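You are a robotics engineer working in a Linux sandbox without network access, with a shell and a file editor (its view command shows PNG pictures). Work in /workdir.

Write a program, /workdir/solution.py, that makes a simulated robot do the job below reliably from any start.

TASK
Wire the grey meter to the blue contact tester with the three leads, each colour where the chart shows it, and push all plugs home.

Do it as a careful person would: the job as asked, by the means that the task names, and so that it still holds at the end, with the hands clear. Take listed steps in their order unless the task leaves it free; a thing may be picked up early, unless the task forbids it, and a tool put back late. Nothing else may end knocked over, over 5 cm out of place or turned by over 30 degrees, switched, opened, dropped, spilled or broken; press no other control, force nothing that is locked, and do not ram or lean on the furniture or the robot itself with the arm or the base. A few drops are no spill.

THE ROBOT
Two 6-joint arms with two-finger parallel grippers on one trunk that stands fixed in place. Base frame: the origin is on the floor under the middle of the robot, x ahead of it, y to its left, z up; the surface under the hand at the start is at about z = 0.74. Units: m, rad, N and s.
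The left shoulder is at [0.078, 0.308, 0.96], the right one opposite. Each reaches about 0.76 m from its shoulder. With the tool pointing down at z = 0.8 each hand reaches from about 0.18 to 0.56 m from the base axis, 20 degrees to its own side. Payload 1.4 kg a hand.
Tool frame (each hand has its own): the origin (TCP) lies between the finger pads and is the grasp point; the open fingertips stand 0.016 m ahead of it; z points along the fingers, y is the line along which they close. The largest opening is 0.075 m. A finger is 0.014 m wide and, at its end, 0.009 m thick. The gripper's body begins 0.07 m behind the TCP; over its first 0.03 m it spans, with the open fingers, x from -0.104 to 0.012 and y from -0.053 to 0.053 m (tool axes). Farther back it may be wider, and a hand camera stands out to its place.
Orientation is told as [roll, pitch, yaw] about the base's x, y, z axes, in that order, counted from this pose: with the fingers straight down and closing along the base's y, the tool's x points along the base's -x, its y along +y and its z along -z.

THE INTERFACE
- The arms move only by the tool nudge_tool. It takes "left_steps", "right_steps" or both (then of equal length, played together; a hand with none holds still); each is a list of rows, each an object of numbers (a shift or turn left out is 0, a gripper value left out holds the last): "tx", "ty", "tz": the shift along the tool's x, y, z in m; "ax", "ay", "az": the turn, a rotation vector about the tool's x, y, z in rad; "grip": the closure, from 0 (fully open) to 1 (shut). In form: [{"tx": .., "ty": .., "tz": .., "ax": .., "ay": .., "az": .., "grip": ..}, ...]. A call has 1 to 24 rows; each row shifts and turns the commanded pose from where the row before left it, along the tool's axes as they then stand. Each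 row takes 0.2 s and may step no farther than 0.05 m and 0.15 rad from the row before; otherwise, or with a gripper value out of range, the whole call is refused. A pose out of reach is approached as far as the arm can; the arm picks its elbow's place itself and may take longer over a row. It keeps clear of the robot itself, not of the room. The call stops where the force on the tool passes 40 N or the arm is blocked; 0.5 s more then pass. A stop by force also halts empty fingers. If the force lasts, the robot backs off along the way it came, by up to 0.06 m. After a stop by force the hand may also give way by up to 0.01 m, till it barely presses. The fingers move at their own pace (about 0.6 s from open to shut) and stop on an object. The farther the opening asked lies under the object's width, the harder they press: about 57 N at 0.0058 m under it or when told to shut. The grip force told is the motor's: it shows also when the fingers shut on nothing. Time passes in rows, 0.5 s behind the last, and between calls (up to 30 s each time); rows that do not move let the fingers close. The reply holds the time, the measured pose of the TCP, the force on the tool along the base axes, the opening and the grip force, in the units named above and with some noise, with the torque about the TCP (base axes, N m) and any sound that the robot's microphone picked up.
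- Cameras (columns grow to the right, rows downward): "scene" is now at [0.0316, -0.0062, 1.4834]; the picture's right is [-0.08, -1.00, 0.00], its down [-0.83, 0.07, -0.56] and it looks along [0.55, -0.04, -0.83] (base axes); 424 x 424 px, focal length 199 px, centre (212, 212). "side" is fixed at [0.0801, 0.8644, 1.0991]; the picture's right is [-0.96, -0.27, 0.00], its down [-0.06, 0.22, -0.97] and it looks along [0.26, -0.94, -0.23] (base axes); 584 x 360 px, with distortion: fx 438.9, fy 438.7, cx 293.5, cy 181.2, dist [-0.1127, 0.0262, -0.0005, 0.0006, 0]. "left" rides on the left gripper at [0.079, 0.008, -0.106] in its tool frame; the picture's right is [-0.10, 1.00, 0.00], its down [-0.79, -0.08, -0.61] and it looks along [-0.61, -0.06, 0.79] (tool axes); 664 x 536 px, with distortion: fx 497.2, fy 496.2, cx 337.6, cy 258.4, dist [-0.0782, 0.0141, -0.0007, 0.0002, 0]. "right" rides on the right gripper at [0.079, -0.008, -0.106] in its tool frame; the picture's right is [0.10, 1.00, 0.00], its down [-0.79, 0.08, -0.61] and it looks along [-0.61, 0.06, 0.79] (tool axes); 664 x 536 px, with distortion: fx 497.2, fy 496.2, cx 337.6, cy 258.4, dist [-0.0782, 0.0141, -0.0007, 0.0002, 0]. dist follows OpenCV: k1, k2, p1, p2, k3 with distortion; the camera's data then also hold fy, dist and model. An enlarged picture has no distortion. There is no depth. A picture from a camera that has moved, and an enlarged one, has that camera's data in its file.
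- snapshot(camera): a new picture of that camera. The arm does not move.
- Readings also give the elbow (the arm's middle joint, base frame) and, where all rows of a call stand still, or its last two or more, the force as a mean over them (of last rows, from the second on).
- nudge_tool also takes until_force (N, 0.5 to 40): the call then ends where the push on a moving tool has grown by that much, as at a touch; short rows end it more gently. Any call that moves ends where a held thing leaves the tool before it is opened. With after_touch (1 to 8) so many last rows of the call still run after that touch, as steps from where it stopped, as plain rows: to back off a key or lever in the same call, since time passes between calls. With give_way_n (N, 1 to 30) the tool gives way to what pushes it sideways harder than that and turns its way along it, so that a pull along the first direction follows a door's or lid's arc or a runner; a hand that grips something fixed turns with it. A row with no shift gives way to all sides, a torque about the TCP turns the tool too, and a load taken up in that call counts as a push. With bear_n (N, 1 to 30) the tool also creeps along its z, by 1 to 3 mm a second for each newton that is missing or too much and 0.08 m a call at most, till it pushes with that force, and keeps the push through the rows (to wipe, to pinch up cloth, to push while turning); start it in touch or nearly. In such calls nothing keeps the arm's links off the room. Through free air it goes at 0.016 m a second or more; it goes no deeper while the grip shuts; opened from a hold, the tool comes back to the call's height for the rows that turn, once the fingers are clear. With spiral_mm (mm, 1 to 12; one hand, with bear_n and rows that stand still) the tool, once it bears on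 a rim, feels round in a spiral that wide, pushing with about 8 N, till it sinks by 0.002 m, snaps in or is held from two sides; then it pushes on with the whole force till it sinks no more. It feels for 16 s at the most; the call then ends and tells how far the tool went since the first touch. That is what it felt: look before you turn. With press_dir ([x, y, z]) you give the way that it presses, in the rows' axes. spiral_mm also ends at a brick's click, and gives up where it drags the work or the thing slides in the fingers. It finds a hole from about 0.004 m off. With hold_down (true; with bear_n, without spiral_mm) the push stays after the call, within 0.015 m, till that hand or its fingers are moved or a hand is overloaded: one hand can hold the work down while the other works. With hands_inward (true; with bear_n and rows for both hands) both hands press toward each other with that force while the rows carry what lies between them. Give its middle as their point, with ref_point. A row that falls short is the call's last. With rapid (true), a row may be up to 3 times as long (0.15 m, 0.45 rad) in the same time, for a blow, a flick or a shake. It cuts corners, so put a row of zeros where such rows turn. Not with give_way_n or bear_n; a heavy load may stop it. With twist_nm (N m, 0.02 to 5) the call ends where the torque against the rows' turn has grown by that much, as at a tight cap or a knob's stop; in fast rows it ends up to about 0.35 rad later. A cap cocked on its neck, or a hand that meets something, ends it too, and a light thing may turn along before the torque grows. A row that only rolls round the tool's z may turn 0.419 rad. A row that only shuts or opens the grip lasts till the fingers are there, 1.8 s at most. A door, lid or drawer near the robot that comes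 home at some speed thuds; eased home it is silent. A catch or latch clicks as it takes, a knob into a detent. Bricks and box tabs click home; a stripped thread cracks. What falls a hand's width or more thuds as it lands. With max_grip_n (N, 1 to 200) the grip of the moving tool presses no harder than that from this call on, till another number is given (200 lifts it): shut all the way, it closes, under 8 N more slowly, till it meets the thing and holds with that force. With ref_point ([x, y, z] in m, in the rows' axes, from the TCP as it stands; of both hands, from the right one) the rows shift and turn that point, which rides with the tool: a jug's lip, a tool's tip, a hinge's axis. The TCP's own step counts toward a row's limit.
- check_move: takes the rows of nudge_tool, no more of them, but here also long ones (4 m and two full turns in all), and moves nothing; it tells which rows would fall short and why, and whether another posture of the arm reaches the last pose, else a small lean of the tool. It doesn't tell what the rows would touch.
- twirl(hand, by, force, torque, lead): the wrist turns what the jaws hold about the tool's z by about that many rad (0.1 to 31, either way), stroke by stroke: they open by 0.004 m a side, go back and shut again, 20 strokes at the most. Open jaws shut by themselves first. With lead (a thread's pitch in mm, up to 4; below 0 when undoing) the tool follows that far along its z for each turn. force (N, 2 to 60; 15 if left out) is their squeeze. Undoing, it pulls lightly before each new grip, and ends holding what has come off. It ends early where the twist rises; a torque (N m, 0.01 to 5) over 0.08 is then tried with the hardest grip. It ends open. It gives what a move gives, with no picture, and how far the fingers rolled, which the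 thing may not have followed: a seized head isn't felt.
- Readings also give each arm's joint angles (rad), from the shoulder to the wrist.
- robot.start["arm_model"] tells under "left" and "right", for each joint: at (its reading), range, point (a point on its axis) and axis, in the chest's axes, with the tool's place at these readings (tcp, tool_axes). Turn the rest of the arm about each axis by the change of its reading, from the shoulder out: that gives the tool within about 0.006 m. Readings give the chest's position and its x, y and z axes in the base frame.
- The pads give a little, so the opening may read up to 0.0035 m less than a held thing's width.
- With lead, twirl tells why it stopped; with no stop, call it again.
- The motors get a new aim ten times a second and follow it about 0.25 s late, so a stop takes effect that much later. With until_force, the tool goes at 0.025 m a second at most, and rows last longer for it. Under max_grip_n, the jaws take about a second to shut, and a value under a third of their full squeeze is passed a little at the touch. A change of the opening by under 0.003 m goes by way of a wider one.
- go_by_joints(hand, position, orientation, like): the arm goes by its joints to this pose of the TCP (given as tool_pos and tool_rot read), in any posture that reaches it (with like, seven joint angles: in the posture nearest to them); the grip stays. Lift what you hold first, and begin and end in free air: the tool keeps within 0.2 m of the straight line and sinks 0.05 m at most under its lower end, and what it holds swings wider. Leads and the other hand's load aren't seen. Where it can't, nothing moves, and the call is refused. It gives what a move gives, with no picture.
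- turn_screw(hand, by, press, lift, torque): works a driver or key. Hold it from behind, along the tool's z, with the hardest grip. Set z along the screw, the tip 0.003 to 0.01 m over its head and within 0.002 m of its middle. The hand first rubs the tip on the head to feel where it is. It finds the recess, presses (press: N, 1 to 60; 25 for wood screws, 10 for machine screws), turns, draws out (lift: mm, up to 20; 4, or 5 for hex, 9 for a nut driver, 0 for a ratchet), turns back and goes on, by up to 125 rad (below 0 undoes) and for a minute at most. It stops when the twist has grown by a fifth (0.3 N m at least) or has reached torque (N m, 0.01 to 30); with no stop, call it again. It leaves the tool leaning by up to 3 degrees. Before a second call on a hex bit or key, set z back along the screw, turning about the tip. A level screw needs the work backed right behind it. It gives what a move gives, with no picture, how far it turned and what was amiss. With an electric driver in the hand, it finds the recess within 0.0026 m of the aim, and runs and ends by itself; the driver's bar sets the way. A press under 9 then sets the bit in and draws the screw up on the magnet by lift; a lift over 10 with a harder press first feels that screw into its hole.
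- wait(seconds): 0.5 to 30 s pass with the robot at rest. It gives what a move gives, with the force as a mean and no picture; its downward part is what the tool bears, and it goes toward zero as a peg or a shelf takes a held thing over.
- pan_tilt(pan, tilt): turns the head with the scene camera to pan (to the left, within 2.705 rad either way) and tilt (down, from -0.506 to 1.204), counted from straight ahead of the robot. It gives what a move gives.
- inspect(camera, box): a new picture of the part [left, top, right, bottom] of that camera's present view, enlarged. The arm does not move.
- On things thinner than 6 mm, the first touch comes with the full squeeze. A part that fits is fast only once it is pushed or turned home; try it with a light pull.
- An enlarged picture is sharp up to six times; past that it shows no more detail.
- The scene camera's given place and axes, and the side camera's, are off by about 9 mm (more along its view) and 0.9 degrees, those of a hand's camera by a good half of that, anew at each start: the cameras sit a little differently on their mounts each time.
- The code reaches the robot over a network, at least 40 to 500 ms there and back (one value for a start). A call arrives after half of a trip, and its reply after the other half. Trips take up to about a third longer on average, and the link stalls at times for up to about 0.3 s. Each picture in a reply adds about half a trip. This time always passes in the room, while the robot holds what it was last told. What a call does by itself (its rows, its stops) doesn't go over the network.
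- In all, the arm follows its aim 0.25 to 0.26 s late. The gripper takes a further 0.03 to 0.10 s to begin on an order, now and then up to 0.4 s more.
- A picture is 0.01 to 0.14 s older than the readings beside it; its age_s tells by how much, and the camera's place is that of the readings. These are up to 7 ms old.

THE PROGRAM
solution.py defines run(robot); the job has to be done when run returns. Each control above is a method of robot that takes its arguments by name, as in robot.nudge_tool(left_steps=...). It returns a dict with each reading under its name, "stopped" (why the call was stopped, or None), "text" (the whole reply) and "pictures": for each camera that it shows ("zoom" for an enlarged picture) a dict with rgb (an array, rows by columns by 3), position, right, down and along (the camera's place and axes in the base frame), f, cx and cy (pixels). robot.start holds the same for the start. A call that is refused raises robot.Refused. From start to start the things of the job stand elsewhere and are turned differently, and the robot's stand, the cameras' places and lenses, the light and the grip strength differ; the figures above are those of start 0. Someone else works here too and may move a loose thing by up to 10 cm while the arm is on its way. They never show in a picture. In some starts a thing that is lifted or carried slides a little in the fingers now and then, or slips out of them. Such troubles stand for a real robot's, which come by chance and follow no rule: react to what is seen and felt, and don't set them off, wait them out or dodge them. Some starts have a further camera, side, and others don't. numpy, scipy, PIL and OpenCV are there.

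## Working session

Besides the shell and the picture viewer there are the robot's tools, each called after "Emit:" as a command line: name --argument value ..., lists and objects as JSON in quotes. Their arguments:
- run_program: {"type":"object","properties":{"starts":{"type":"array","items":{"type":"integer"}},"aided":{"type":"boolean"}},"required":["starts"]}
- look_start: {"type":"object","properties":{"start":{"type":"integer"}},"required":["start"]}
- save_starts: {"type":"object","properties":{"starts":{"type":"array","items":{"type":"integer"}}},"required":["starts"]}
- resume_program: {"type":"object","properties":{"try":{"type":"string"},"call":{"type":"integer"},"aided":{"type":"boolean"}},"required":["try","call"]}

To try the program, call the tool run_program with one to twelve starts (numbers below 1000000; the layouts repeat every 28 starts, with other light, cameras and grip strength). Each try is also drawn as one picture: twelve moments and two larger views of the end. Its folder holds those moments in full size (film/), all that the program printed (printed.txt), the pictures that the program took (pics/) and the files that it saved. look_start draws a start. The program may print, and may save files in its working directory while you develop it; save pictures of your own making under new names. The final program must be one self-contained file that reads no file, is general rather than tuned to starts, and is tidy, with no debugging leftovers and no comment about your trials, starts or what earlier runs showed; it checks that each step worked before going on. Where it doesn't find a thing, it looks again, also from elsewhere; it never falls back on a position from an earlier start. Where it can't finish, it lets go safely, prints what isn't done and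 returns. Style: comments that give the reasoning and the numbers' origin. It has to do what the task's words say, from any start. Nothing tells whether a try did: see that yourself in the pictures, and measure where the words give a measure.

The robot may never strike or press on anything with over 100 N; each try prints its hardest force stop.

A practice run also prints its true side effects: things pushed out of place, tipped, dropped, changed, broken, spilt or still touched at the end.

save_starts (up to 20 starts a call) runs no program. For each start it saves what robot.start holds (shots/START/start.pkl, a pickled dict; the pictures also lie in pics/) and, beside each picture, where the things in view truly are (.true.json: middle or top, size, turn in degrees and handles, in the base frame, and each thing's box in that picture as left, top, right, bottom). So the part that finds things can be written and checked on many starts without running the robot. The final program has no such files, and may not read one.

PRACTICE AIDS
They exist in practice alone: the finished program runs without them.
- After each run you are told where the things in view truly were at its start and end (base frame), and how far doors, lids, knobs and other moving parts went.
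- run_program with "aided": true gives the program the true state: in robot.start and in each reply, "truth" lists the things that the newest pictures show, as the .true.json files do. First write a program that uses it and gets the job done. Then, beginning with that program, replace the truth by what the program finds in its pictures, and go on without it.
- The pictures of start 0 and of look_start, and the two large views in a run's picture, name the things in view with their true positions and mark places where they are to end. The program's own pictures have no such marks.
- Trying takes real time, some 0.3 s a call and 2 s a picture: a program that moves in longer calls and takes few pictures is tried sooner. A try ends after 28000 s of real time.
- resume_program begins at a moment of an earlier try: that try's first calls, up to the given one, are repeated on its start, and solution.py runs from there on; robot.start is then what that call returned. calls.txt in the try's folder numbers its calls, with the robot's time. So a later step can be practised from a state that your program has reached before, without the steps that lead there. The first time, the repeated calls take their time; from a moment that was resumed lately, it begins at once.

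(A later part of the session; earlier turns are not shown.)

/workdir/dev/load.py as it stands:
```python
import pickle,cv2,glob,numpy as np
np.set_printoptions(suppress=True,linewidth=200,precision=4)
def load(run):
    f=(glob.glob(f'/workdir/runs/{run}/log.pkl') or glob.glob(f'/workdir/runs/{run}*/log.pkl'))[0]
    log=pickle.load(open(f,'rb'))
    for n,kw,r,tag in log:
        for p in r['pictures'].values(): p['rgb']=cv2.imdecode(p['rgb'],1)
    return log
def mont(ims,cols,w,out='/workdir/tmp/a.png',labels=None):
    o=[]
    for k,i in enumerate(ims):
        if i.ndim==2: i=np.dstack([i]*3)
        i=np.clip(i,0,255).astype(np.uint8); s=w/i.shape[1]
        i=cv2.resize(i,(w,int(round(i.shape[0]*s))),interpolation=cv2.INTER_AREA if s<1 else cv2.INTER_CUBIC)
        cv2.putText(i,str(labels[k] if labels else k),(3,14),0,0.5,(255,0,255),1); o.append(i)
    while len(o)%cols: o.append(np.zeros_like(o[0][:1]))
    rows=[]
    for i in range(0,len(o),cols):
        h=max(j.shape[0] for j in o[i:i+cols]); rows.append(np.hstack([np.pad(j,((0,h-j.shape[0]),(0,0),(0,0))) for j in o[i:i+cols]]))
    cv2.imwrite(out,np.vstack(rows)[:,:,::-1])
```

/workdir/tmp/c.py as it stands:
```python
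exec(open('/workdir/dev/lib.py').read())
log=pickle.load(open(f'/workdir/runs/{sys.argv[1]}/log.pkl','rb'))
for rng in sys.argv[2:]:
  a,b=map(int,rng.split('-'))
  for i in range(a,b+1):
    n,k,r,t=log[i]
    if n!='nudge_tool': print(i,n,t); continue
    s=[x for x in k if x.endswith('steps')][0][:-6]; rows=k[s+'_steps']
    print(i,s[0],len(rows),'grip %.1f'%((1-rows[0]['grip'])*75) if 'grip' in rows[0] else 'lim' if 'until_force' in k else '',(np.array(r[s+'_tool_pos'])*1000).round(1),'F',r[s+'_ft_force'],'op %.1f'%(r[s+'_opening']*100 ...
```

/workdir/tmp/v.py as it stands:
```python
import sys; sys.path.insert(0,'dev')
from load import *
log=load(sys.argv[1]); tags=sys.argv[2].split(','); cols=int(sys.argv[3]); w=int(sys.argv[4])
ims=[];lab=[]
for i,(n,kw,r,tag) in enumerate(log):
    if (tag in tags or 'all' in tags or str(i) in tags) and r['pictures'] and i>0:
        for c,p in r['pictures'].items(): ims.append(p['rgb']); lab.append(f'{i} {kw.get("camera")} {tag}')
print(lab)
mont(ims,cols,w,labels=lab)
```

```bash
cd /workdir && python3 tmp/c.py 018_start55 345-362 257-266; grep -h "\] drag" runs/01[4-8]*/trace.txt | cut -c1-40 | tr '\n' ';'; python3 tmp/v.py 018_start55 drag 4 450
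```

```text
345 r 24  [334.3 109.6 906.5] F [1.9, 2.8, 0.5] op 22.0 0.1  
346 r 4  [264.3 134.1 815.7] F [2.3, 1.9, 0.0] op 22.0 0.1  
347 inspect drag
348 r 5  [243.5 145.2 807.1] F [1.0, 0.6, -0.2] op 22.0 0.1  
349 r 2  [244.3 145.1 778.1] F [-1.4, -1.3, 1.9] op 22.0 0.1  
350 r 2  [244.1 145.9 768.2] F [-1.5, -1.1, 0.0] op 22.0 0.1  
351 r 2 lim [244.5 145.8 758.2] F [-2.2, -4.2, 3.3] op 21.9 0.1  
352 r 1  [243.3 146.2 757.9] F [-0.9, -2.6, 4.2] op 21.9 1.1  
353 r 1  [243.4 146.3 757.8] F [-1.3, -2.4, 4.5] op 21.9 0.9  
354 r 1  [243.8 146.  757.6] F [-0.5, -1.8, 5.1] op 21.9 0.3  
355 r 1  [244.2 146.  757.4] F [-2.0, -3.8, 4.7] op 22.1 0.8  
356 r 1  [244.1 145.9 757.3] F [-0.4, -3.7, 7.2] op 22.2 0.5  
357 r 1  [244.  146.1 757.4] F [0.5, -2.6, 7.1] op 22.1 0.4  
358 r 1  [244.  146.1 757.4] F [-0.8, -3.0, 7.5] op 22.1 0.7  
359 r 1 grip 2.0 [240.4 143.7 758.6] F [-0.7, -1.5, -0.3] op 3.5 7.0 stopped in row 1 (right hand): the held thing left the tool; the comma 
360 r 1  [241.6 144.4 759.7] F [0.0, -0.6, 1.3] op 3.5 6.6 stopped in row 1 (right hand): the held thing left the tool; the comma 
361 r 1 grip 25.8 [241.7 144.4 759.9] F [0.0, -0.6, -0.2] op 25.4 0.0  
362 r 3  [240.9 144.3 793.8] F [1.9, 3.5, -1.2] op 25.4 0.0  
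257 r 1  [ 421.1 -339.5  755.4] F [0.2, 0.5, -1.0] op 22.0 0.1  
258 r 1  [ 421.2 -339.5  755.4] F [1.1, 0.8, 0.2] op 22.0 0.2  
259 r 1  [ 421.  -339.3  756.2] F [1.3, -1.8, -0.7] op 22.0 0.1  
260 r 1  [ 420.3 -338.8  755.4] F [-0.6, 0.0, 0.4] op 22.0 0.1  
261 r 1  [ 420.4 -339.3  754.9] F [-1.3, 0.6, 1.4] op 22.0 0.0  
262 r 1  [ 420.3 -339.4  754.5] F [-2.2, 1.1, 4.9] op 22.0 0.2  
263 r 1  [ 420.3 -339.5  754.5] F [-2.1, 0.8, 4.8] op 22.0 0.3  
264 r 1 grip 2.0 [ 421.3 -339.7  754.6] F [0.0, 0.7, 0.1] op 2.9 10.0  
265 r 1  [ 421.  -341.   764.3] F [0.0, 0.1, -1.8] op 2.9 10.2  
266 r 7 lim [ 381.7 -294.3  763.6] F [-0.2, -0.7, -1.0] op 2.9 9.6  
[302] JOB ('black', 'meter', 3) left [56;[319] drag -2.59 3.10 [ 506.4  256.6  75;[452] JOB ('black', 'meter', 3) right [4;[473] drag 3.21 2.00 [ 446.6   52.3  755;[453] JOB ('red', 'tester', 1) right [ 2;[472] drag -2.02 3.40 [ 172.3 -560.8  75;[443] JOB ('yellow', 'tester', 3) left [;[451] drag 7.91 3.00 [584.3  23.1 755.1 ;[349] JOB ('black', 'meter', 3) right [ ;[367] drag 1.97 3.20 [ 629.1 -186.5  755;[279] JOB ('yellow', 'tester', 3) right ;[291] drag 1.98 3.30 [ 197.6 -428.5  755;[244] JOB ('red', 'tester', 1) left [633;[263] drag -2.10 3.50 [ 522.7   13.1  75;[327] JOB ('red', 'tester', 1) left [521;[346] drag -2.64 3.30 [ 451.6   44.9  75;[397] JOB ('red', 'tester', 1) left [488;[415] drag -2.64 3.40 [ 438.1   11.4  75;[469] JOB ('red', 'tester', 1) left [510;[625] JOB ('yellow', 'tester', 3) left [;[634] drag 6.68 3.10 [ 588.    -4.4  755;[22] JOB ('yellow', 'tester', 3) right [;[38] drag -0.54 3.00 [ 469.2 -358.8  755;[320] JOB ('black', 'meter', 3) right [ ;[366] JOB ('black', 'meter', 3) right [ ;[384] drag 0.52 3.30 [ 632.8 -185.1  755;[199] JOB ('red', 'meter', 0) right [464;[207] drag 7.68 2.50 [387.1 -24.8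 756.1 ;[217] JOB ('yellow', 'meter', 1) right [;[240] JOB ('red', 'meter', 0) right [446;[249] drag 7.48 3.90 [369.  -31.1 756.1 ;[300] JOB ('red', 'tester', 1) right [ 5;[311] drag 4.23 3.10 [ 382.8 -492.1  755;[373] JOB ('yellow', 'meter', 1) right [;[385] drag 4.26 3.40 [ 458.7   54.6  755;[456] JOB ('yellow', 'tester', 3) right ;[468] drag 2.09 3.40 [ 376.5 -393.6  755;[541] JOB ('black', 'tester', 0) left [3;[557] drag -3.07 5.90 [332.6 218.6 756. ;[567] JOB ('black', 'tester', 0) left [3;[583] drag -2.97 12.20 [ 367.3  206.8  7;[749] JOB ('black', 'tester', 0) left [3;[766] drag -0.67 1.70 [336.8 218.7 756. ;[776] JOB ('black', 'tester', 0) left [3;[794] drag -3.17 3.00 [358.5 232.1 756. ;[917] JOB ('black', 'tester', 0) left [3;[935] drag -2.57 3.20 [327.  211.2 756. ;[946] JOB ('black', 'tester', 0) left [4;[1014] JOB ('black', 'tester', 0) left [;[1034] drag -3.37 3.70 [326.8 204.6 756.;[1168] JOB ('black', 'tester', 0) left [;[1190] drag -2.77 3.60 [ 326.8  206.8  7;[1201] JOB ('black', 'tester', 0) left [;[1230] JOB ('black', 'tester', 0) left [;[1246] drag -2.97 3.30 [ 395.5  231.3  7;[1303] JOB ('black', 'tester', 0) left [;[1319] drag -3.17 4.70 [384.2 214.7 756.;[1373] JOB ('black', 'tester', 0) left [;[1391] drag -0.77 1.60 [373.9 224.1 756.;[223] JOB ('red', 'tester', 1) right [ 2;[237] JOB ('yellow', 'tester', 3) right ;[256] drag 1.84 3.30 [ 199.7 -427.9  755;[309] JOB ('yellow', 'tester', 3) right ;[328] drag -1.26 3.40 [ 201.  -445.9  75;[438] JOB ('red', 'tester', 1) right [ 1;[461] drag -1.14 4.30 [ 283.  -344.5  75;[473] JOB ('red', 'tester', 1) right [ 1;[485] drag 1.73 2.20 [ 314.3 -263.   754;[495] JOB ('black', 'tester', 0) right [;[510] drag 0.24 3.40 [ 349.3 -264.2  756;[522] JOB ('black', 'tester', 0) right [;[533] JOB ('black', 'tester',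 0) right [;[544] JOB ('black', 'tester', 0) right [;[313] JOB ('black', 'meter', 3) left [52;[328] drag -1.20 3.40 [495.3 225.9 755.1;[248] JOB ('red', 'tester', 1) right [ 5;[264] drag 2.19 2.90 [ 415.5 -347.7  755;[344] JOB ('black', 'meter', 3) right [2;[359] drag 4.40 3.50 [240.5 137.6 755.1 ;[389] JOB ('black', 'meter', 3) left [28;[411] drag -8.61 1.90 [ 226.2  275.8  75;[442] JOB ('black', 'meter', 3) left [28;[464] drag -8.51 2.00 [ 225.4  274.7  75;[496] JOB ('black', 'meter', 3) left [28;[517] drag -8.31 1.70 [ 224.5  276.8  75;[548] JOB ('black', 'meter', 3) right [2;[563] drag 3.80 3.50 [241.1 135.2 755.1 ;[597] JOB ('black', 'meter', 3) left [27;[619] drag -8.51 1.80 [ 222.   260.9  75;[652] JOB ('black', 'meter', 3) left [27;[673] drag -8.61 2.10 [ 221.1  261.   75;[705] JOB ('black', 'meter', 3) left [27;[726] drag -9.51 2.20 [ 220.4  261.6  75;[831] JOB ('black', 'meter', 3) left [31;[852] drag -8.81 2.00 [ 242.5  264.5  75;[885] JOB ('black', 'meter', 3) left [31;[906] drag -8.51 1.80 [ 240.7  264.8  75;[936] JOB ('black', 'meter', 3) left [31;[957] drag -8.41 2.00 [ 239.6  263.7  75;[990] JOB ('black', 'meter', 3) left [31;[1011] drag -8.41 2.30 [ 241.9  265.8  7;[1046] JOB ('black', 'meter', 3) left [3;[1067] drag -8.61 2.10 [ 241.4  266.6  7;[392] JOB ('yellow', 'tester', 3) left [;[406] drag 6.01 3.40 [595.4  11.1 755.1 ;[23] JOB ('yellow', 'tester', 3) right [;[41] drag 0.20 3.50 [ 456.1 -358.   755.;[276] JOB ('yellow', 'tester', 3) right ;[289] drag 1.76 3.40 [ 360.5 -408.7  755;['250 right drag', '347 right drag', '392 left drag', '445 left drag', '499 left drag', '552 right drag', '599 left drag', '654 left drag', '707 left drag', '834 left drag', '888 left drag', '939 left drag', '993 left drag', '1049 left drag']
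```

View /workdir/tmp/a.png

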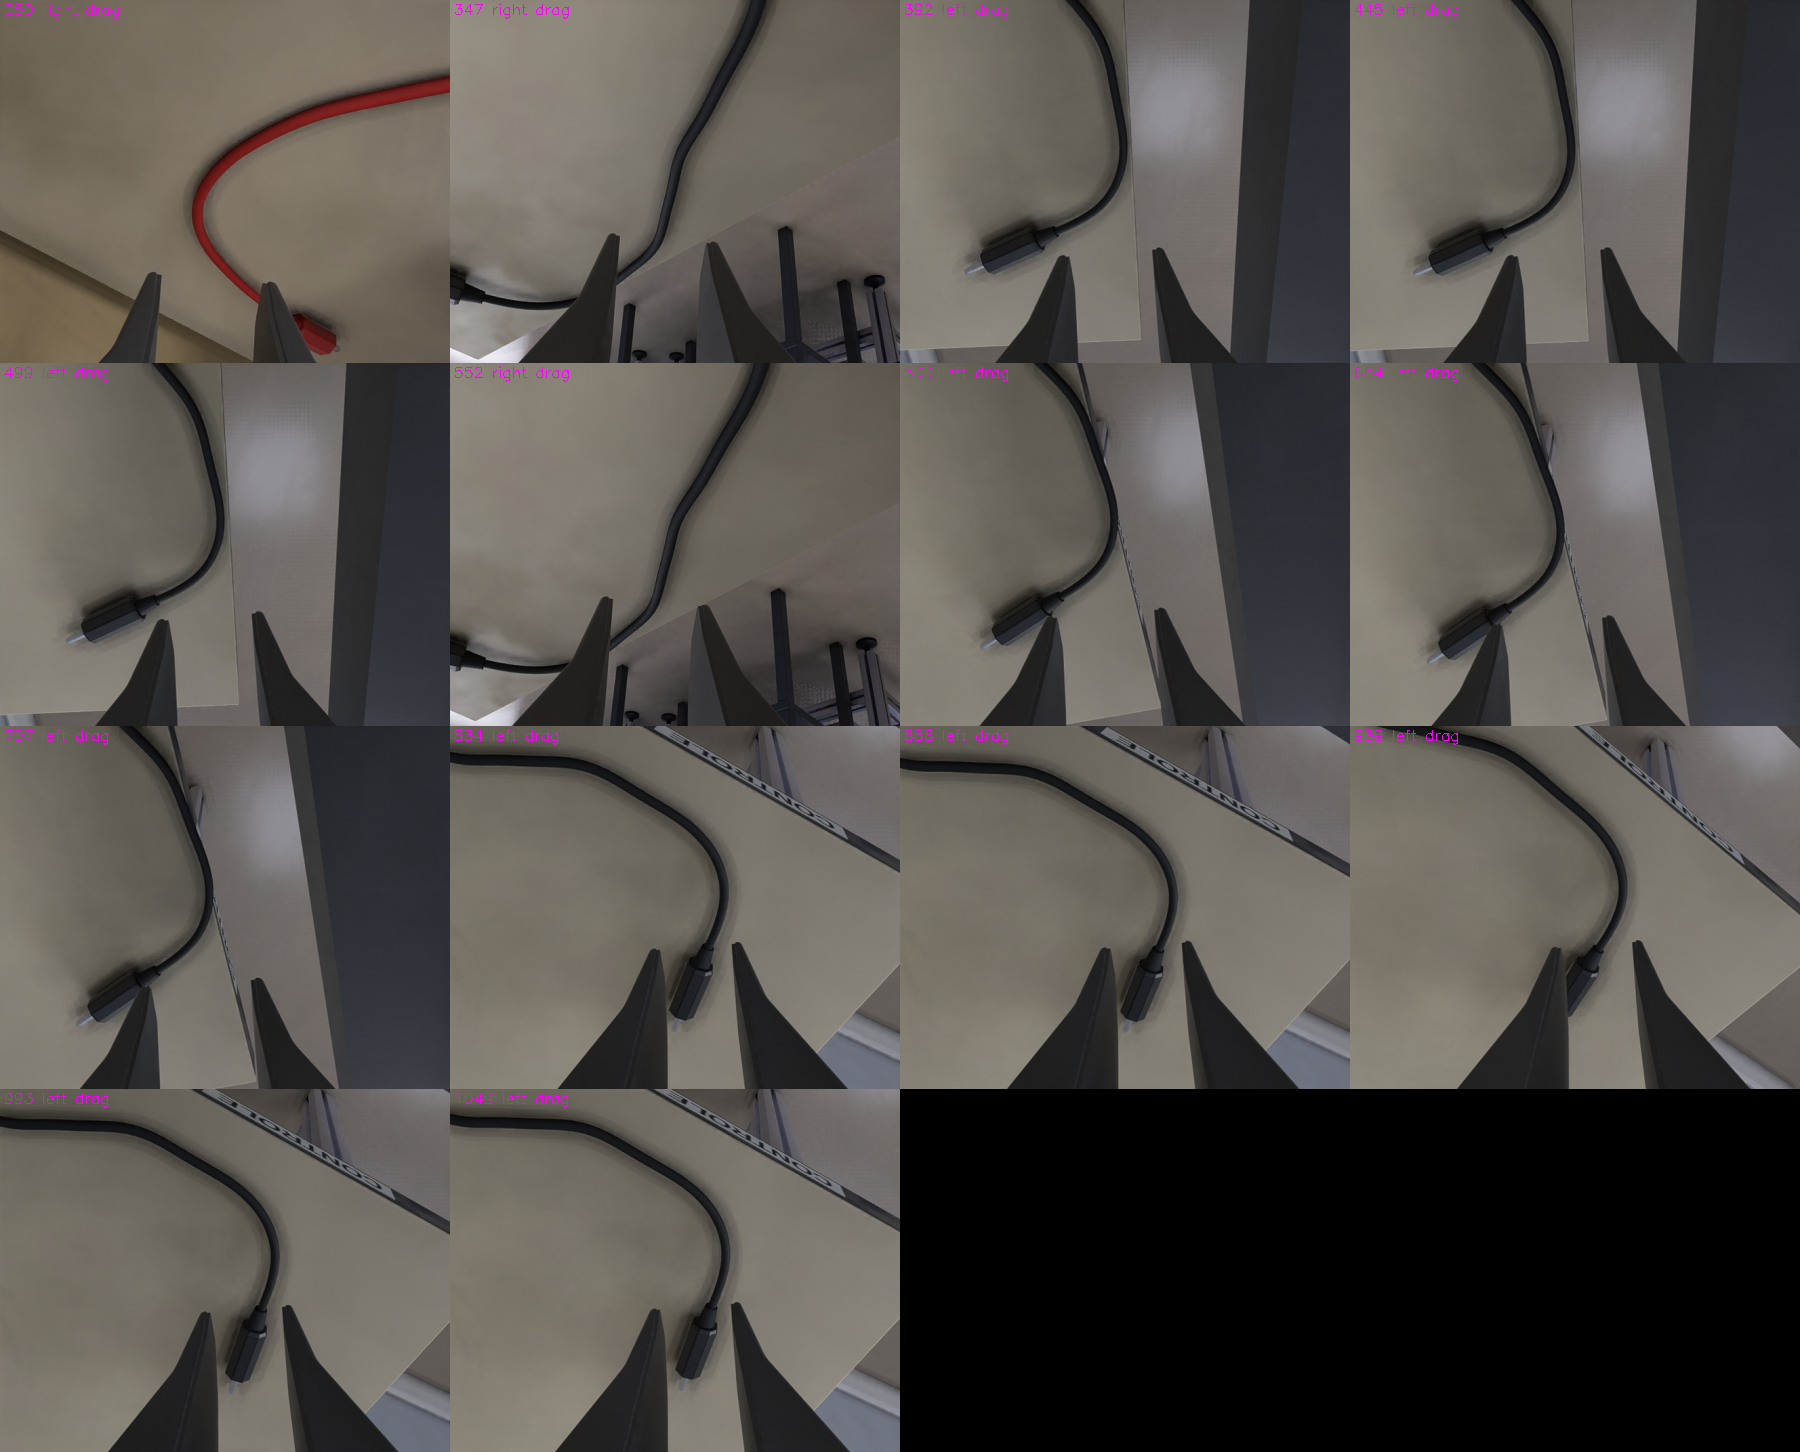

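```bash
cd /workdir && wc -l src/* && cat src/10_geometry.py src/20_view.py
```

```text
    98 src/10_geometry.py
   114 src/20_view.py
   152 src/30_boxes.py
   336 src/40_plugs.py
   109 src/45_survey.py
   275 src/50_arm.py
   154 src/55_room.py
   785 src/60_job.py
  2023 total
import collections
import contextlib
import itertools

import cv2
import numpy as np
from numpy.lib.stride_tricks import sliding_window_view
from scipy.ndimage import gaussian_filter1d, map_coordinates
from scipy.optimize import least_squares
from scipy.spatial import ConvexHull
from scipy.spatial.transform import Rotation

MM = 0.001
DEG = np.pi / 180
UP = np.array([0.0, 0.0, 1.0])
TABLE = 0.74                          # height of the work surface, from the robot's description

COLOURS = ("red", "yellow", "black")

# The boxes' make, measured in pictures. A box's frame lies in the middle of its row of sockets:
# x into the box, y to the left, z up.
PITCH = 44 * MM
SOCKET_Y = np.array([1.5, 0.5, -0.5, -1.5]) * PITCH       # left to right, as on the chart
SOCKET_Z = TABLE + 47 * MM
RING = 8.4 * MM                       # radius of the dark disc round each hole
BOX_HALF_WIDTH, BOX_DEPTH = 100 * MM, 130 * MM
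BOX_TOP = {"meter": 70 * MM, "tester": 33 * MM}           # above the sockets
PLATE = ((-0.08, 0.164), (-0.433, 0.433), (0.805, 0.856))  # the robot's own stand, base frame

# The plugs' make. A plug's frame lies on its axis at the front of its body, x along the pin.
FLAT = 6.7 * MM                       # half the width of the eight-sided body
BODY, BEVEL, TAIL, PIN = 29 * MM, 1.9 * MM, 10.1 * MM, 14.2 * MM
BEVEL_FLAT, TAIL_RADII, CABLE = 5.55 * MM, (4.35 * MM, 2.95 * MM), 2.1 * MM


# ---------------------------------------------------------------- poses (4 x 4 matrices)

def turn(vector):
    return cv2.Rodrigues(np.asarray(vector, float))[0]


def turn_of(matrix):
    return Rotation.from_matrix(matrix).as_rotvec()


def pose(rotation=np.eye(3), place=(0, 0, 0)):
    result = np.eye(4)
    result[:3, :3], result[:3, 3] = rotation, place
    return result


def shift(x=0.0, y=0.0, z=0.0):
    return pose(place=(x, y, z))


def twist(six):
    """The pose of a rotation vector followed by a shift."""
    return pose(turn(six[:3]), six[3:6])


def inverse(frame):
    return pose(frame[:3, :3].T, -frame[:3, :3].T @ frame[:3, 3])


def apply(frame, points):
    return np.asarray(points, float) @ frame[:3, :3].T + frame[:3, 3]


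def level(place, heading):
    return pose(turn(UP * heading), place)


def bearing_of(vector):
    return np.arctan2(vector[1], vector[0])


def heading_of(frame):
    return bearing_of(frame[:, 0])


def distance(a, b):
    return np.linalg.norm(a[:3, 3] - b[:3, 3])


def cuboid(*spans):
    """The corners of a box from its three (low, high) spans."""
    return np.array(list(itertools.product(*spans)), float)


def unit(vectors):
    return vectors / (np.linalg.norm(vectors, axis=-1, keepdims=True) + 1e-12)


def leaning(lean):
    """The tool's axes with the fingers pointing down and, by lean, toward +x."""
    return turn([0, -lean, 0]) @ np.diag([-1.0, 1.0, -1.0])


# ---------------------------------------------------------------- pictures

class View:
    """A picture with its lens and the best known pose of its camera."""

    def __init__(self, picture, frame=None):
        self.rgb = picture["rgb"].astype(np.float32)
        self.size = np.array(self.rgb.shape[1::-1])
        self.focal = np.array([picture["f"], picture.get("fy", picture["f"])])
        self.centre = np.array([picture["cx"], picture["cy"]]) - 0.5      # pixel middles are whole
        self.dist = np.array(picture.get("dist", np.zeros(5)), float)
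        axes = np.array([picture["right"], picture["down"], picture["along"]]).T
        told = pose(Rotation.from_matrix(axes).as_matrix(), picture["position"])
        self.frame = told if frame is None else frame

    def pixels(self, points):
        local = apply(inverse(self.frame), points)
        depth = np.maximum(local[..., 2], 1e-3)
        x, y = local[..., 0] / depth, local[..., 1] / depth
        k1, k2, p1, p2, _ = self.dist
        r2 = np.minimum(x * x + y * y, 2.0)       # the lens model does not hold far outside
        radial = 1 + k1 * r2 + k2 * r2 * r2
        bent = np.stack([x * radial + 2 * p1 * x * y + p2 * (r2 + 2 * x * x),
                         y * radial + 2 * p2 * x * y + p1 * (r2 + 2 * y * y)], -1)
        return bent * self.focal + self.centre

    def rays(self, pixels):
        """Directions through the pixels, scaled to a depth of 1."""
        flat = (np.asarray(pixels, float) - self.centre) / self.focal
        flat = cv2.undistortPoints(flat.reshape(-1, 1, 2), np.eye(3), self.dist).reshape(flat.shape)
        return np.concatenate([flat, np.ones_like(flat[..., :1])], -1) @ self.frame[:3, :3].T

    def on_plane(self, pixels, point, normal):
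        rays, eye = self.rays(pixels), self.frame[:3, 3]
        return eye + rays * ((point - eye) @ normal / (rays @ normal))[..., None]

    def inside(self, pixels, border=0):
        return np.all((pixels >= border) & (pixels <= self.size - 1 - border), -1)

    def flatten(self, points, image=None):
        """The picture resampled on a grid of points, and which of these it shows."""
        pixels = self.pixels(points).astype(np.float32)
        flat = cv2.remap(self.rgb if image is None else image, pixels[..., 0], pixels[..., 1],
                         cv2.INTER_LINEAR, borderMode=cv2.BORDER_REPLICATE)
        return flat, self.inside(pixels)

    def box_round(self, points):
        """The box [left, top, right, bottom] to enlarge so that it shows these points."""
        pixels = self.pixels(points).reshape(-1, 2)
        share = np.clip((np.ptp(pixels, axis=0) / self.size).max(), 1 / 6, 1)     # sharp up to 6x
        span = self.size * share
        corner = np.clip((pixels.min(0) + pixels.max(0) - span) / 2, 0, self.size - span)
        return [int(round(value)) for value in (*corner, *(corner + span))]


def sample(image, pixels):
    where = [pixels[..., 1], pixels[..., 0]]
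    if image.ndim == 2:
        return map_coordinates(image, where, order=1, mode="nearest")
    return np.stack([sample(image[..., i], pixels) for i in range(image.shape[2])], -1)


def grid(frame, axis_a, values_a, axis_b, values_b):
    """Points of a plane of the frame: rows run along axis_a, columns along axis_b."""
    local = np.zeros((len(values_a), len(values_b), 3))
    local[..., axis_a], local[..., axis_b] = np.meshgrid(values_a, values_b, indexing="ij")
    return apply(frame, local)


def mean_under(image, mask):
    return cv2.filter2D(image, -1, (mask / mask.sum()).astype(np.float32),
                        borderType=cv2.BORDER_REPLICATE)


def peaks(score, least, spacing, most):
    """(row, column, value) of the highest points of a score picture, best first."""
    score, found = score.astype(np.float32), []
    while len(found) < most and score.max() > least:
        row, column = np.unravel_index(score.argmax(), score.shape)
        found.append((row, column, float(score[row, column])))
        cv2.circle(score, (int(column), int(row)), int(spacing), float(least) - 1, -1)
    return found


def summit(profiles):
    """Where each profile (last axis) is highest, to a fraction of a step, and how high."""
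    top = np.clip(profiles.argmax(-1), 1, profiles.shape[-1] - 2)[..., None]
    a, b, c = (np.take_along_axis(profiles, top + i, -1)[..., 0] for i in (-1, 0, 1))
    return top[..., 0] + np.clip(0.5 * (a - c) / np.minimum(a - 2 * b + c, -1e-9), -1, 1), b


def disc(width):
    return cv2.getStructuringElement(cv2.MORPH_ELLIPSE, (width, width))


def ramp(value, low, high):
    return np.clip((value - low) / (high - low), 0, 1).astype(np.float32)


def colour_match(rgb, table, colour, faint=False):
    """0 to 1: how much each pixel has a lead's colour. Log ratios to the table in the same picture take out
    light and colour cast. Red and yellow leads reach 1.1 and more, well over brass and the tan wall. Black
    plastic may shine as light as a shadow, but is 0.25 bluer than the tan table; the blue paint is 1 bluer.
    With faint, a plug's side faces count too, which mirror the table and keep little of their own hue."""
    red, green, blue = np.moveaxis(np.log((rgb + 8) / (table + 8)), -1, 0)
    gain = 1.7 if faint else 1
    if colour == "red":
        return ramp(gain * (red - np.maximum(green, blue)), 0.25, 0.65)
    if colour == "yellow":
        return ramp(gain * (np.minimum(red, green) - blue), 0.35, 0.85)
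    bluish = ramp(-blue, 0.15, 0.4) * ramp(blue - red, 0.03, 0.14) * ramp(blue - red, 0.7, 0.5)
    return np.maximum(bluish, faint * ramp(-np.maximum(red, blue), 0.35, 0.7))
```

```bash
cd /workdir && cat src/50_arm.py
```

```text
# ---------------------------------------------------------------- the arms

WIDEST = 75 * MM
# The corner of a fingertip on the camera's side, in the tool frame, and how far its highest point in
# a picture lies outside the pad. With a leaning tool this corner is the hand's lowest point.
TIP, TIP_OUTSIDE = np.array([6.5, 0, 14.5]) * MM, 1.8 * MM
# N m per rad, from the joints' give under a known push. The wrist is soft: 10 N turn it by 9 degrees.
STIFFNESS = np.array([350, 250, 350, 13, 13.5, 12])


SNAG = 9                              # N: twice what a free lead and the joints' friction show, half of what moves a box


class Trouble(Exception):
    """A step did not work."""


class Caught(Trouble):
    """A lead is caught on the hand or on what it holds."""


class Chain:
    """An arm's joints, from robot.start["arm_model"]: one upright axis, three parallel ones that work in
    an upright plane, and two that meet in the wrist's centre in that plane."""

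    JOINTS = [0, 1, 3, 4, 5, 6]       # the third of the seven readings belongs to no joint

    def __init__(self, start, side):
        model = start["arm_model"][side]
        chest = pose(np.array(start["chest axes"]).T, start["chest position"])
        self.at, self.limits, points, axes = (np.array(model[key])[self.JOINTS]
                                              for key in ("at", "range", "point", "axis"))
        self.points, self.axes = apply(chest, points), unit(axes @ chest[:3, :3].T)
        self.tool = chest @ pose(Rotation.from_matrix(np.array(model["tool_axes"]).T).as_matrix(),
                                 model["tcp"])
        wrist = self.points[5] + self.axes[5] * (self.axes[5] @ (self.points[4] - self.points[5]))
        self.wrist = apply(inverse(self.tool), wrist)
        self.lengths = np.linalg.norm(np.diff([*self.points[1:4], wrist], axis=0), axis=1)
        # The two arms are mirror images: some of their axes point the other way.
        across = np.cross(UP, wrist - self.points[0])
        usual = [UP, across, across, across, np.cross(across, wrist - self.points[3]), self.tool[:3, 2]]
        self.signs, self.zero = np.sign((self.axes * usual).sum(1)), 0.0
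        self.zero = self.at - self.solve([self.tool])[0][0]

    def forward(self, angles):
        """The tool's pose, and a point and the direction of each axis."""
        frame, points, axes = np.eye(4), [], []
        for point, axis, angle in zip(self.points, self.axes, angles - self.at):
            points.append(apply(frame, point))
            axes.append(frame[:3, :3] @ axis)
            rotation = turn(axis * angle)
            frame = frame @ pose(rotation, point - rotation @ point)
        return frame @ self.tool, np.array(points), np.array(axes)

    def solve(self, tools):
        """For each pose: the joint angles, the least room (rad) to a joint's end, which is below 0 out of
        reach, and points along the arm from the elbow to the wrist."""
        def dot(a, b):
            return (a * b).sum(-1)
        tools, (upper, fore, last) = np.asarray(tools), self.lengths
        wrist = tools[:, :3, :3] @ self.wrist + tools[:, :3, 3]
        out = unit((wrist - self.points[0]) * [1, 1, 0])
        side = np.cross(UP, out)
        lateral = dot(tools[:, :3, 2], side)
        down = unit(tools[:, :3, 2] - lateral[:, None] * side)
        ahead, offset = np.cross(down, side), self.points[1] - self.points[0]
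        shoulder, knuckle = self.points[0] + out * np.hypot(*offset[:2]) + UP * offset[2], wrist - last * down
        span = np.linalg.norm(knuckle - shoulder, axis=1)
        bend = np.arccos(np.clip((span ** 2 - upper ** 2 - fore ** 2) / (2 * upper * fore), -1, 1))
        rise = np.arctan2((knuckle - shoulder)[:, 2], dot(knuckle - shoulder, out)) \
            + np.arctan2(fore * np.sin(bend), upper + fore * np.cos(bend))
        angles = self.zero + self.signs * np.c_[
            np.arctan2(out[:, 1], out[:, 0]), -rise, bend, rise - bend - np.arctan2(dot(down, out), -down[:, 2]),
            -np.arcsin(np.clip(lateral, -1, 1)),
            np.arctan2(dot(ahead, tools[:, :3, 1]), -dot(ahead, tools[:, :3, 0]))]
        angles = (angles + np.pi) % (2 * np.pi) - np.pi
        room = np.minimum(angles - self.limits[:, 0], self.limits[:, 1] - angles).min(1)
        elbow = shoulder + upper * (out * np.cos(rise)[:, None] + UP * np.sin(rise)[:, None])
        links = np.stack([*np.linspace(elbow, knuckle, 5), wrist], 1)
        # Near full stretch the elbow's angle says little: count 2 mm of spare length as 0.01 rad.
        return angles, np.minimum(room, (upper + fore - span) / 0.2), links


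class Hand:
    """One arm. Poses that go in and out are true ones, as far as pictures have corrected the motors'
    readings (tilt, offset) and the camera's place on the gripper (mount)."""

    def __init__(self, robot, side):
        self.robot, self.side = robot, side
        self.chain = Chain(robot.start, side)
        self.tilt, self.offset, self.levelled = np.eye(3), np.zeros(3), False
        self.snapped = False          # whether a plug was heard to snap home since this was last cleared
        self.note(robot.start)
        self.aim = self.read
        self.mount = inverse(self.read) @ View(robot.start["pictures"][side]).frame
        self.mount_known = False
        self.shut = False
        self.held = None              # the pose of a held plug in the tool frame
        self.taken = None             # the same, as it was when the fingers shut

    def note(self, reply):
        rotation = Rotation.from_euler("xyz", reply[self.side + "_tool_rot"]).as_matrix()
        self.read = pose(rotation @ leaning(0), reply[self.side + "_tool_pos"])
        self.opening = reply[self.side + "_opening"]
        self.force = np.array(reply[self.side + "_ft_force"])
        self.snapped |= "snap" in str(reply.get("heard"))

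    @property
    def pose(self):
        return pose(self.tilt @ self.read[:3, :3], self.read[:3, 3] - self.offset)

    def as_read(self, true):
        read = np.array(true)
        read[..., :3, :3] = self.tilt.T @ read[..., :3, :3]
        read[..., :3, 3] += self.offset
        return read

    def level_on(self, seen, face):
        """Correct the readings by a box's face, which this hand has seen at one frame and which is at the other."""
        fix, tool = face[:3, :3] @ seen[:3, :3].T, self.pose[:3, 3]
        self.offset = self.offset + tool + fix @ (seen[:3, 3] - tool) - face[:3, 3]
        self.tilt, self.levelled = fix @ self.tilt, True

    def send(self, rows, limit=None):
        guard = {} if limit is None else {"until_force": limit}
        for first in range(0, len(rows), 24):
            try:
                reply = self.robot.nudge_tool(**{self.side + "_steps": rows[first:first + 24]}, **guard)
            except self.robot.Refused as refusal:
                self.aim = self.read
                raise Trouble(f"the {self.side} arm refused a move ({refusal})") from refusal
            self.note(reply)
            if reply["stopped"] or "out of reach" in reply["text"]:
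                self.aim = self.read  # the robot now aims at where the tool stands
                trace("STOP", reply["stopped"], self.force)
                if "as was asked" in str(reply["stopped"]):
                    raise Caught(f"something holds the {self.side} hand")
                raise Trouble(f"the {self.side} arm was stopped ({reply['stopped'] or 'out of reach'})")

    def steer(self, aims, step, limit=None):
        """Lead the aim through these aims in straight legs, by rows of at most this step; with a limit (N),
        slowly and only until the push has grown by that much."""
        rows, start = [], self.aim
        for aim in aims:
            swing, way = turn_of(start[:3, :3].T @ aim[:3, :3]), aim[:3, 3] - start[:3, 3]
            count = int(max(np.linalg.norm(way) / step, np.linalg.norm(swing) / min(8 * step, 0.14))) + 1
            for i in range(count):
                along = (start[:3, :3] @ turn(swing * i / count)).T @ way
                rows.append(dict(zip(("tx", "ty", "tz", "ax", "ay", "az"),
                                     map(float, np.r_[along, swing] / count))))
            start = aim
        self.send(rows, limit)
        self.aim = start

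    def move(self, *poses, step=15 * MM, limit=None):
        aims, stops = self.as_read(poses), []
        while True:
            try:
                self.steer(aims, step, limit)
                break
            except Caught:
                # The joints' friction may pass the limit too, but not twice at the same place.
                if len(stops) > 2 or any(distance(stop, self.read) < 15 * MM for stop in stops):
                    raise
                stops.append(self.read)
                aims = aims[np.argmin([distance(aim, self.read) for aim in aims]):]
        # In free air the tool rests up to 10 mm off its aim. If more, either something holds the hand
        # or the robot has held the aim back.
        for last in (False, True):
            RES.append(eul(inverse(self.aim) @ self.read))
            if distance(self.aim, self.read) < (20 if last else 12) * MM:
                return
            trace("OFF", eul(inverse(self.aim) @ self.read), self.force)
            if np.linalg.norm(self.force) > 6:
                self.steer([self.read], step)
                raise Caught(f"something holds the {self.side} hand")
            self.aim = self.read
            if last:
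                raise Trouble(f"the {self.side} arm did not get where it was sent")
            self.steer(self.as_read(poses[-1:]), step, limit)

    def nudge(self, way):
        """Shift the aim along the base axes, keeping whatever lead it has on the tool."""
        self.steer([shift(*way) @ self.aim], 5 * MM)

    def settle(self, target, within, limit=None):
        """Joint friction leaves the tool some millimetres off its aim: work that off, unless it touches."""
        self.steer([shift(*(self.aim - self.read)[:3, 3]) @ self.as_read(target)], 10 * MM, limit)
        for _ in range(6):
            miss = target[:3, 3] - self.pose[:3, 3]
            if np.linalg.norm(miss) < within or np.linalg.norm(self.force) > 9:
                break
            self.nudge(0.7 * np.clip(miss, -4 * MM, 4 * MM))

    def lower(self, target, spare=0.5 * MM, beyond=2.5 * MM):
        """Feel for the table, which should lie this far under the hand at the target, down to so much beyond.
        Then rise by the spare; from something higher, such as a lead, just clear of it or to the target.
        Returns how much higher than expected the hand touched."""
        touch = shift(z=-spare) @ target
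        self.settle(shift(z=15 * MM) @ touch, 2 * MM)
        with contextlib.suppress(Caught):
            self.settle(shift(z=3.5 * MM) @ touch, 0.7 * MM, SNAG)
        free = min(self.force[2], 2)
        for _ in range(22):
            miss = touch[:3, 3] - self.pose[:3, 3]
            if miss[2] > beyond or self.force[2] > free + 5:
                break
            self.nudge([*0.5 * miss[:2], -MM])
        high = self.pose[2, 3] - touch[2, 3]
        self.nudge(0.5 * MM * UP)
        if spare - max(high, 0) > MM:
            self.settle(shift(z=min(high, 0)) @ target, 0.7 * MM)
        return high

    def press(self, target, point, force, lead):
        """Aim so that the tool stands at the target while this point of it pushes with this force: each
        joint is sent ahead by as much as it gives under its share of the load."""
        aim = self.as_read(target)
        angles = self.chain.solve([aim])[0][0]
        tool, points, axes = self.chain.forward(angles)
        ahead = self.chain.forward(angles + np.cross(axes, point - points) @ force / STIFFNESS)[0]
        self.steer([shift(*lead) @ ahead @ inverse(tool) @ aim], 4 * MM)

    def grip(self, opening):
        self.shut = opening < 2 * CABLE
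        if self.shut or abs(opening - self.opening) > 3 * MM:         # a smaller change goes by a wider opening
            with contextlib.suppress(Trouble):                        # the opening tells what came of it
                self.send([{"grip": float(1 - opening / WIDEST)}])

    def look(self, at=None):
        """A picture of the hand's camera; enlarged to the points at, if these are given."""
        if at is None:
            reply = self.robot.snapshot(camera=self.side)
        else:
            box = View(self.robot.start["pictures"][self.side], self.pose @ self.mount).box_round(at)
            reply = self.robot.inspect(camera=self.side, box=box)
        picture = reply["pictures"][self.side if at is None else "zoom"]
        if self.side + "_tool_pos" in reply:
            self.note(reply)
        return View(picture, self.pose @ self.mount)

    def find_mount(self, view):
        """The camera sits up to a centimetre off its given place: the fingertips in its picture tell."""
        tips = None if self.mount_known else self.tips_seen(view)
        if tips is not None:
            self.mount, self.mount_known = shift(*(TIP - tips)) @ self.mount, True

    def tips_seen(self, view):
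        """Where the picture puts the middle between the fingertips, in the tool frame; None if they do
        not stand out. The fingers are dark wedges that point to the top of the picture."""
        light = view.rgb.max(2)
        smooth = np.log(cv2.blur(light, (3, 3)) + 5)
        y, x = np.mgrid[-14:15, -14:15]
        wedge, clear = (y > 2) & (np.abs(x) < 2 + y / 6), (np.hypot(x, y) > 5) & (y < np.abs(x) - 9)
        score = cv2.erode(smooth, clear.astype(np.uint8), borderType=cv2.BORDER_REPLICATE) \
            - cv2.dilate(smooth, wedge.astype(np.uint8), borderType=cv2.BORDER_REPLICATE)
        half, tips = self.opening / 2 + TIP_OUTSIDE, []
        for u, v in view.pixels(apply(self.pose, TIP + [[0, -half, 0], [0, half, 0]])).astype(int):
            found = peaks(score[v - 55:v + 56, u - 55:u + 56], 0.25, 1, 1)     # 55 px are 15 mm
            if not found:
                return None
            u, v = u + found[0][1] - 55, v + found[0][0] - 55
            fine = cv2.resize(light[v - 10:v + 11, u - 8:u + 9], None, fx=4, fy=4,
                              interpolation=cv2.INTER_CUBIC)
            rows, columns = np.nonzero(fine < (np.median(fine[:16]) + np.percentile(fine, 5)) / 2)
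            if len(rows) == 0:
                return None
            top = [columns[rows < rows.min() + 5].mean() + 0.5, rows.min()]
            tips.append(np.array(top) / 4 - 0.5 + [u - 8, v - 10])
        rays = view.rays(tips) @ self.pose[:3, :3]
        rays /= np.linalg.norm(rays[:, [0, 2]], axis=1, keepdims=True)
        left, right = self.mount[:3, 3] + rays * 2 * half / (rays[1, 1] - rays[0, 1])
        return (left + right) / 2 if np.abs(right - left)[[0, 2]].max() < 1.5 * MM else None
```

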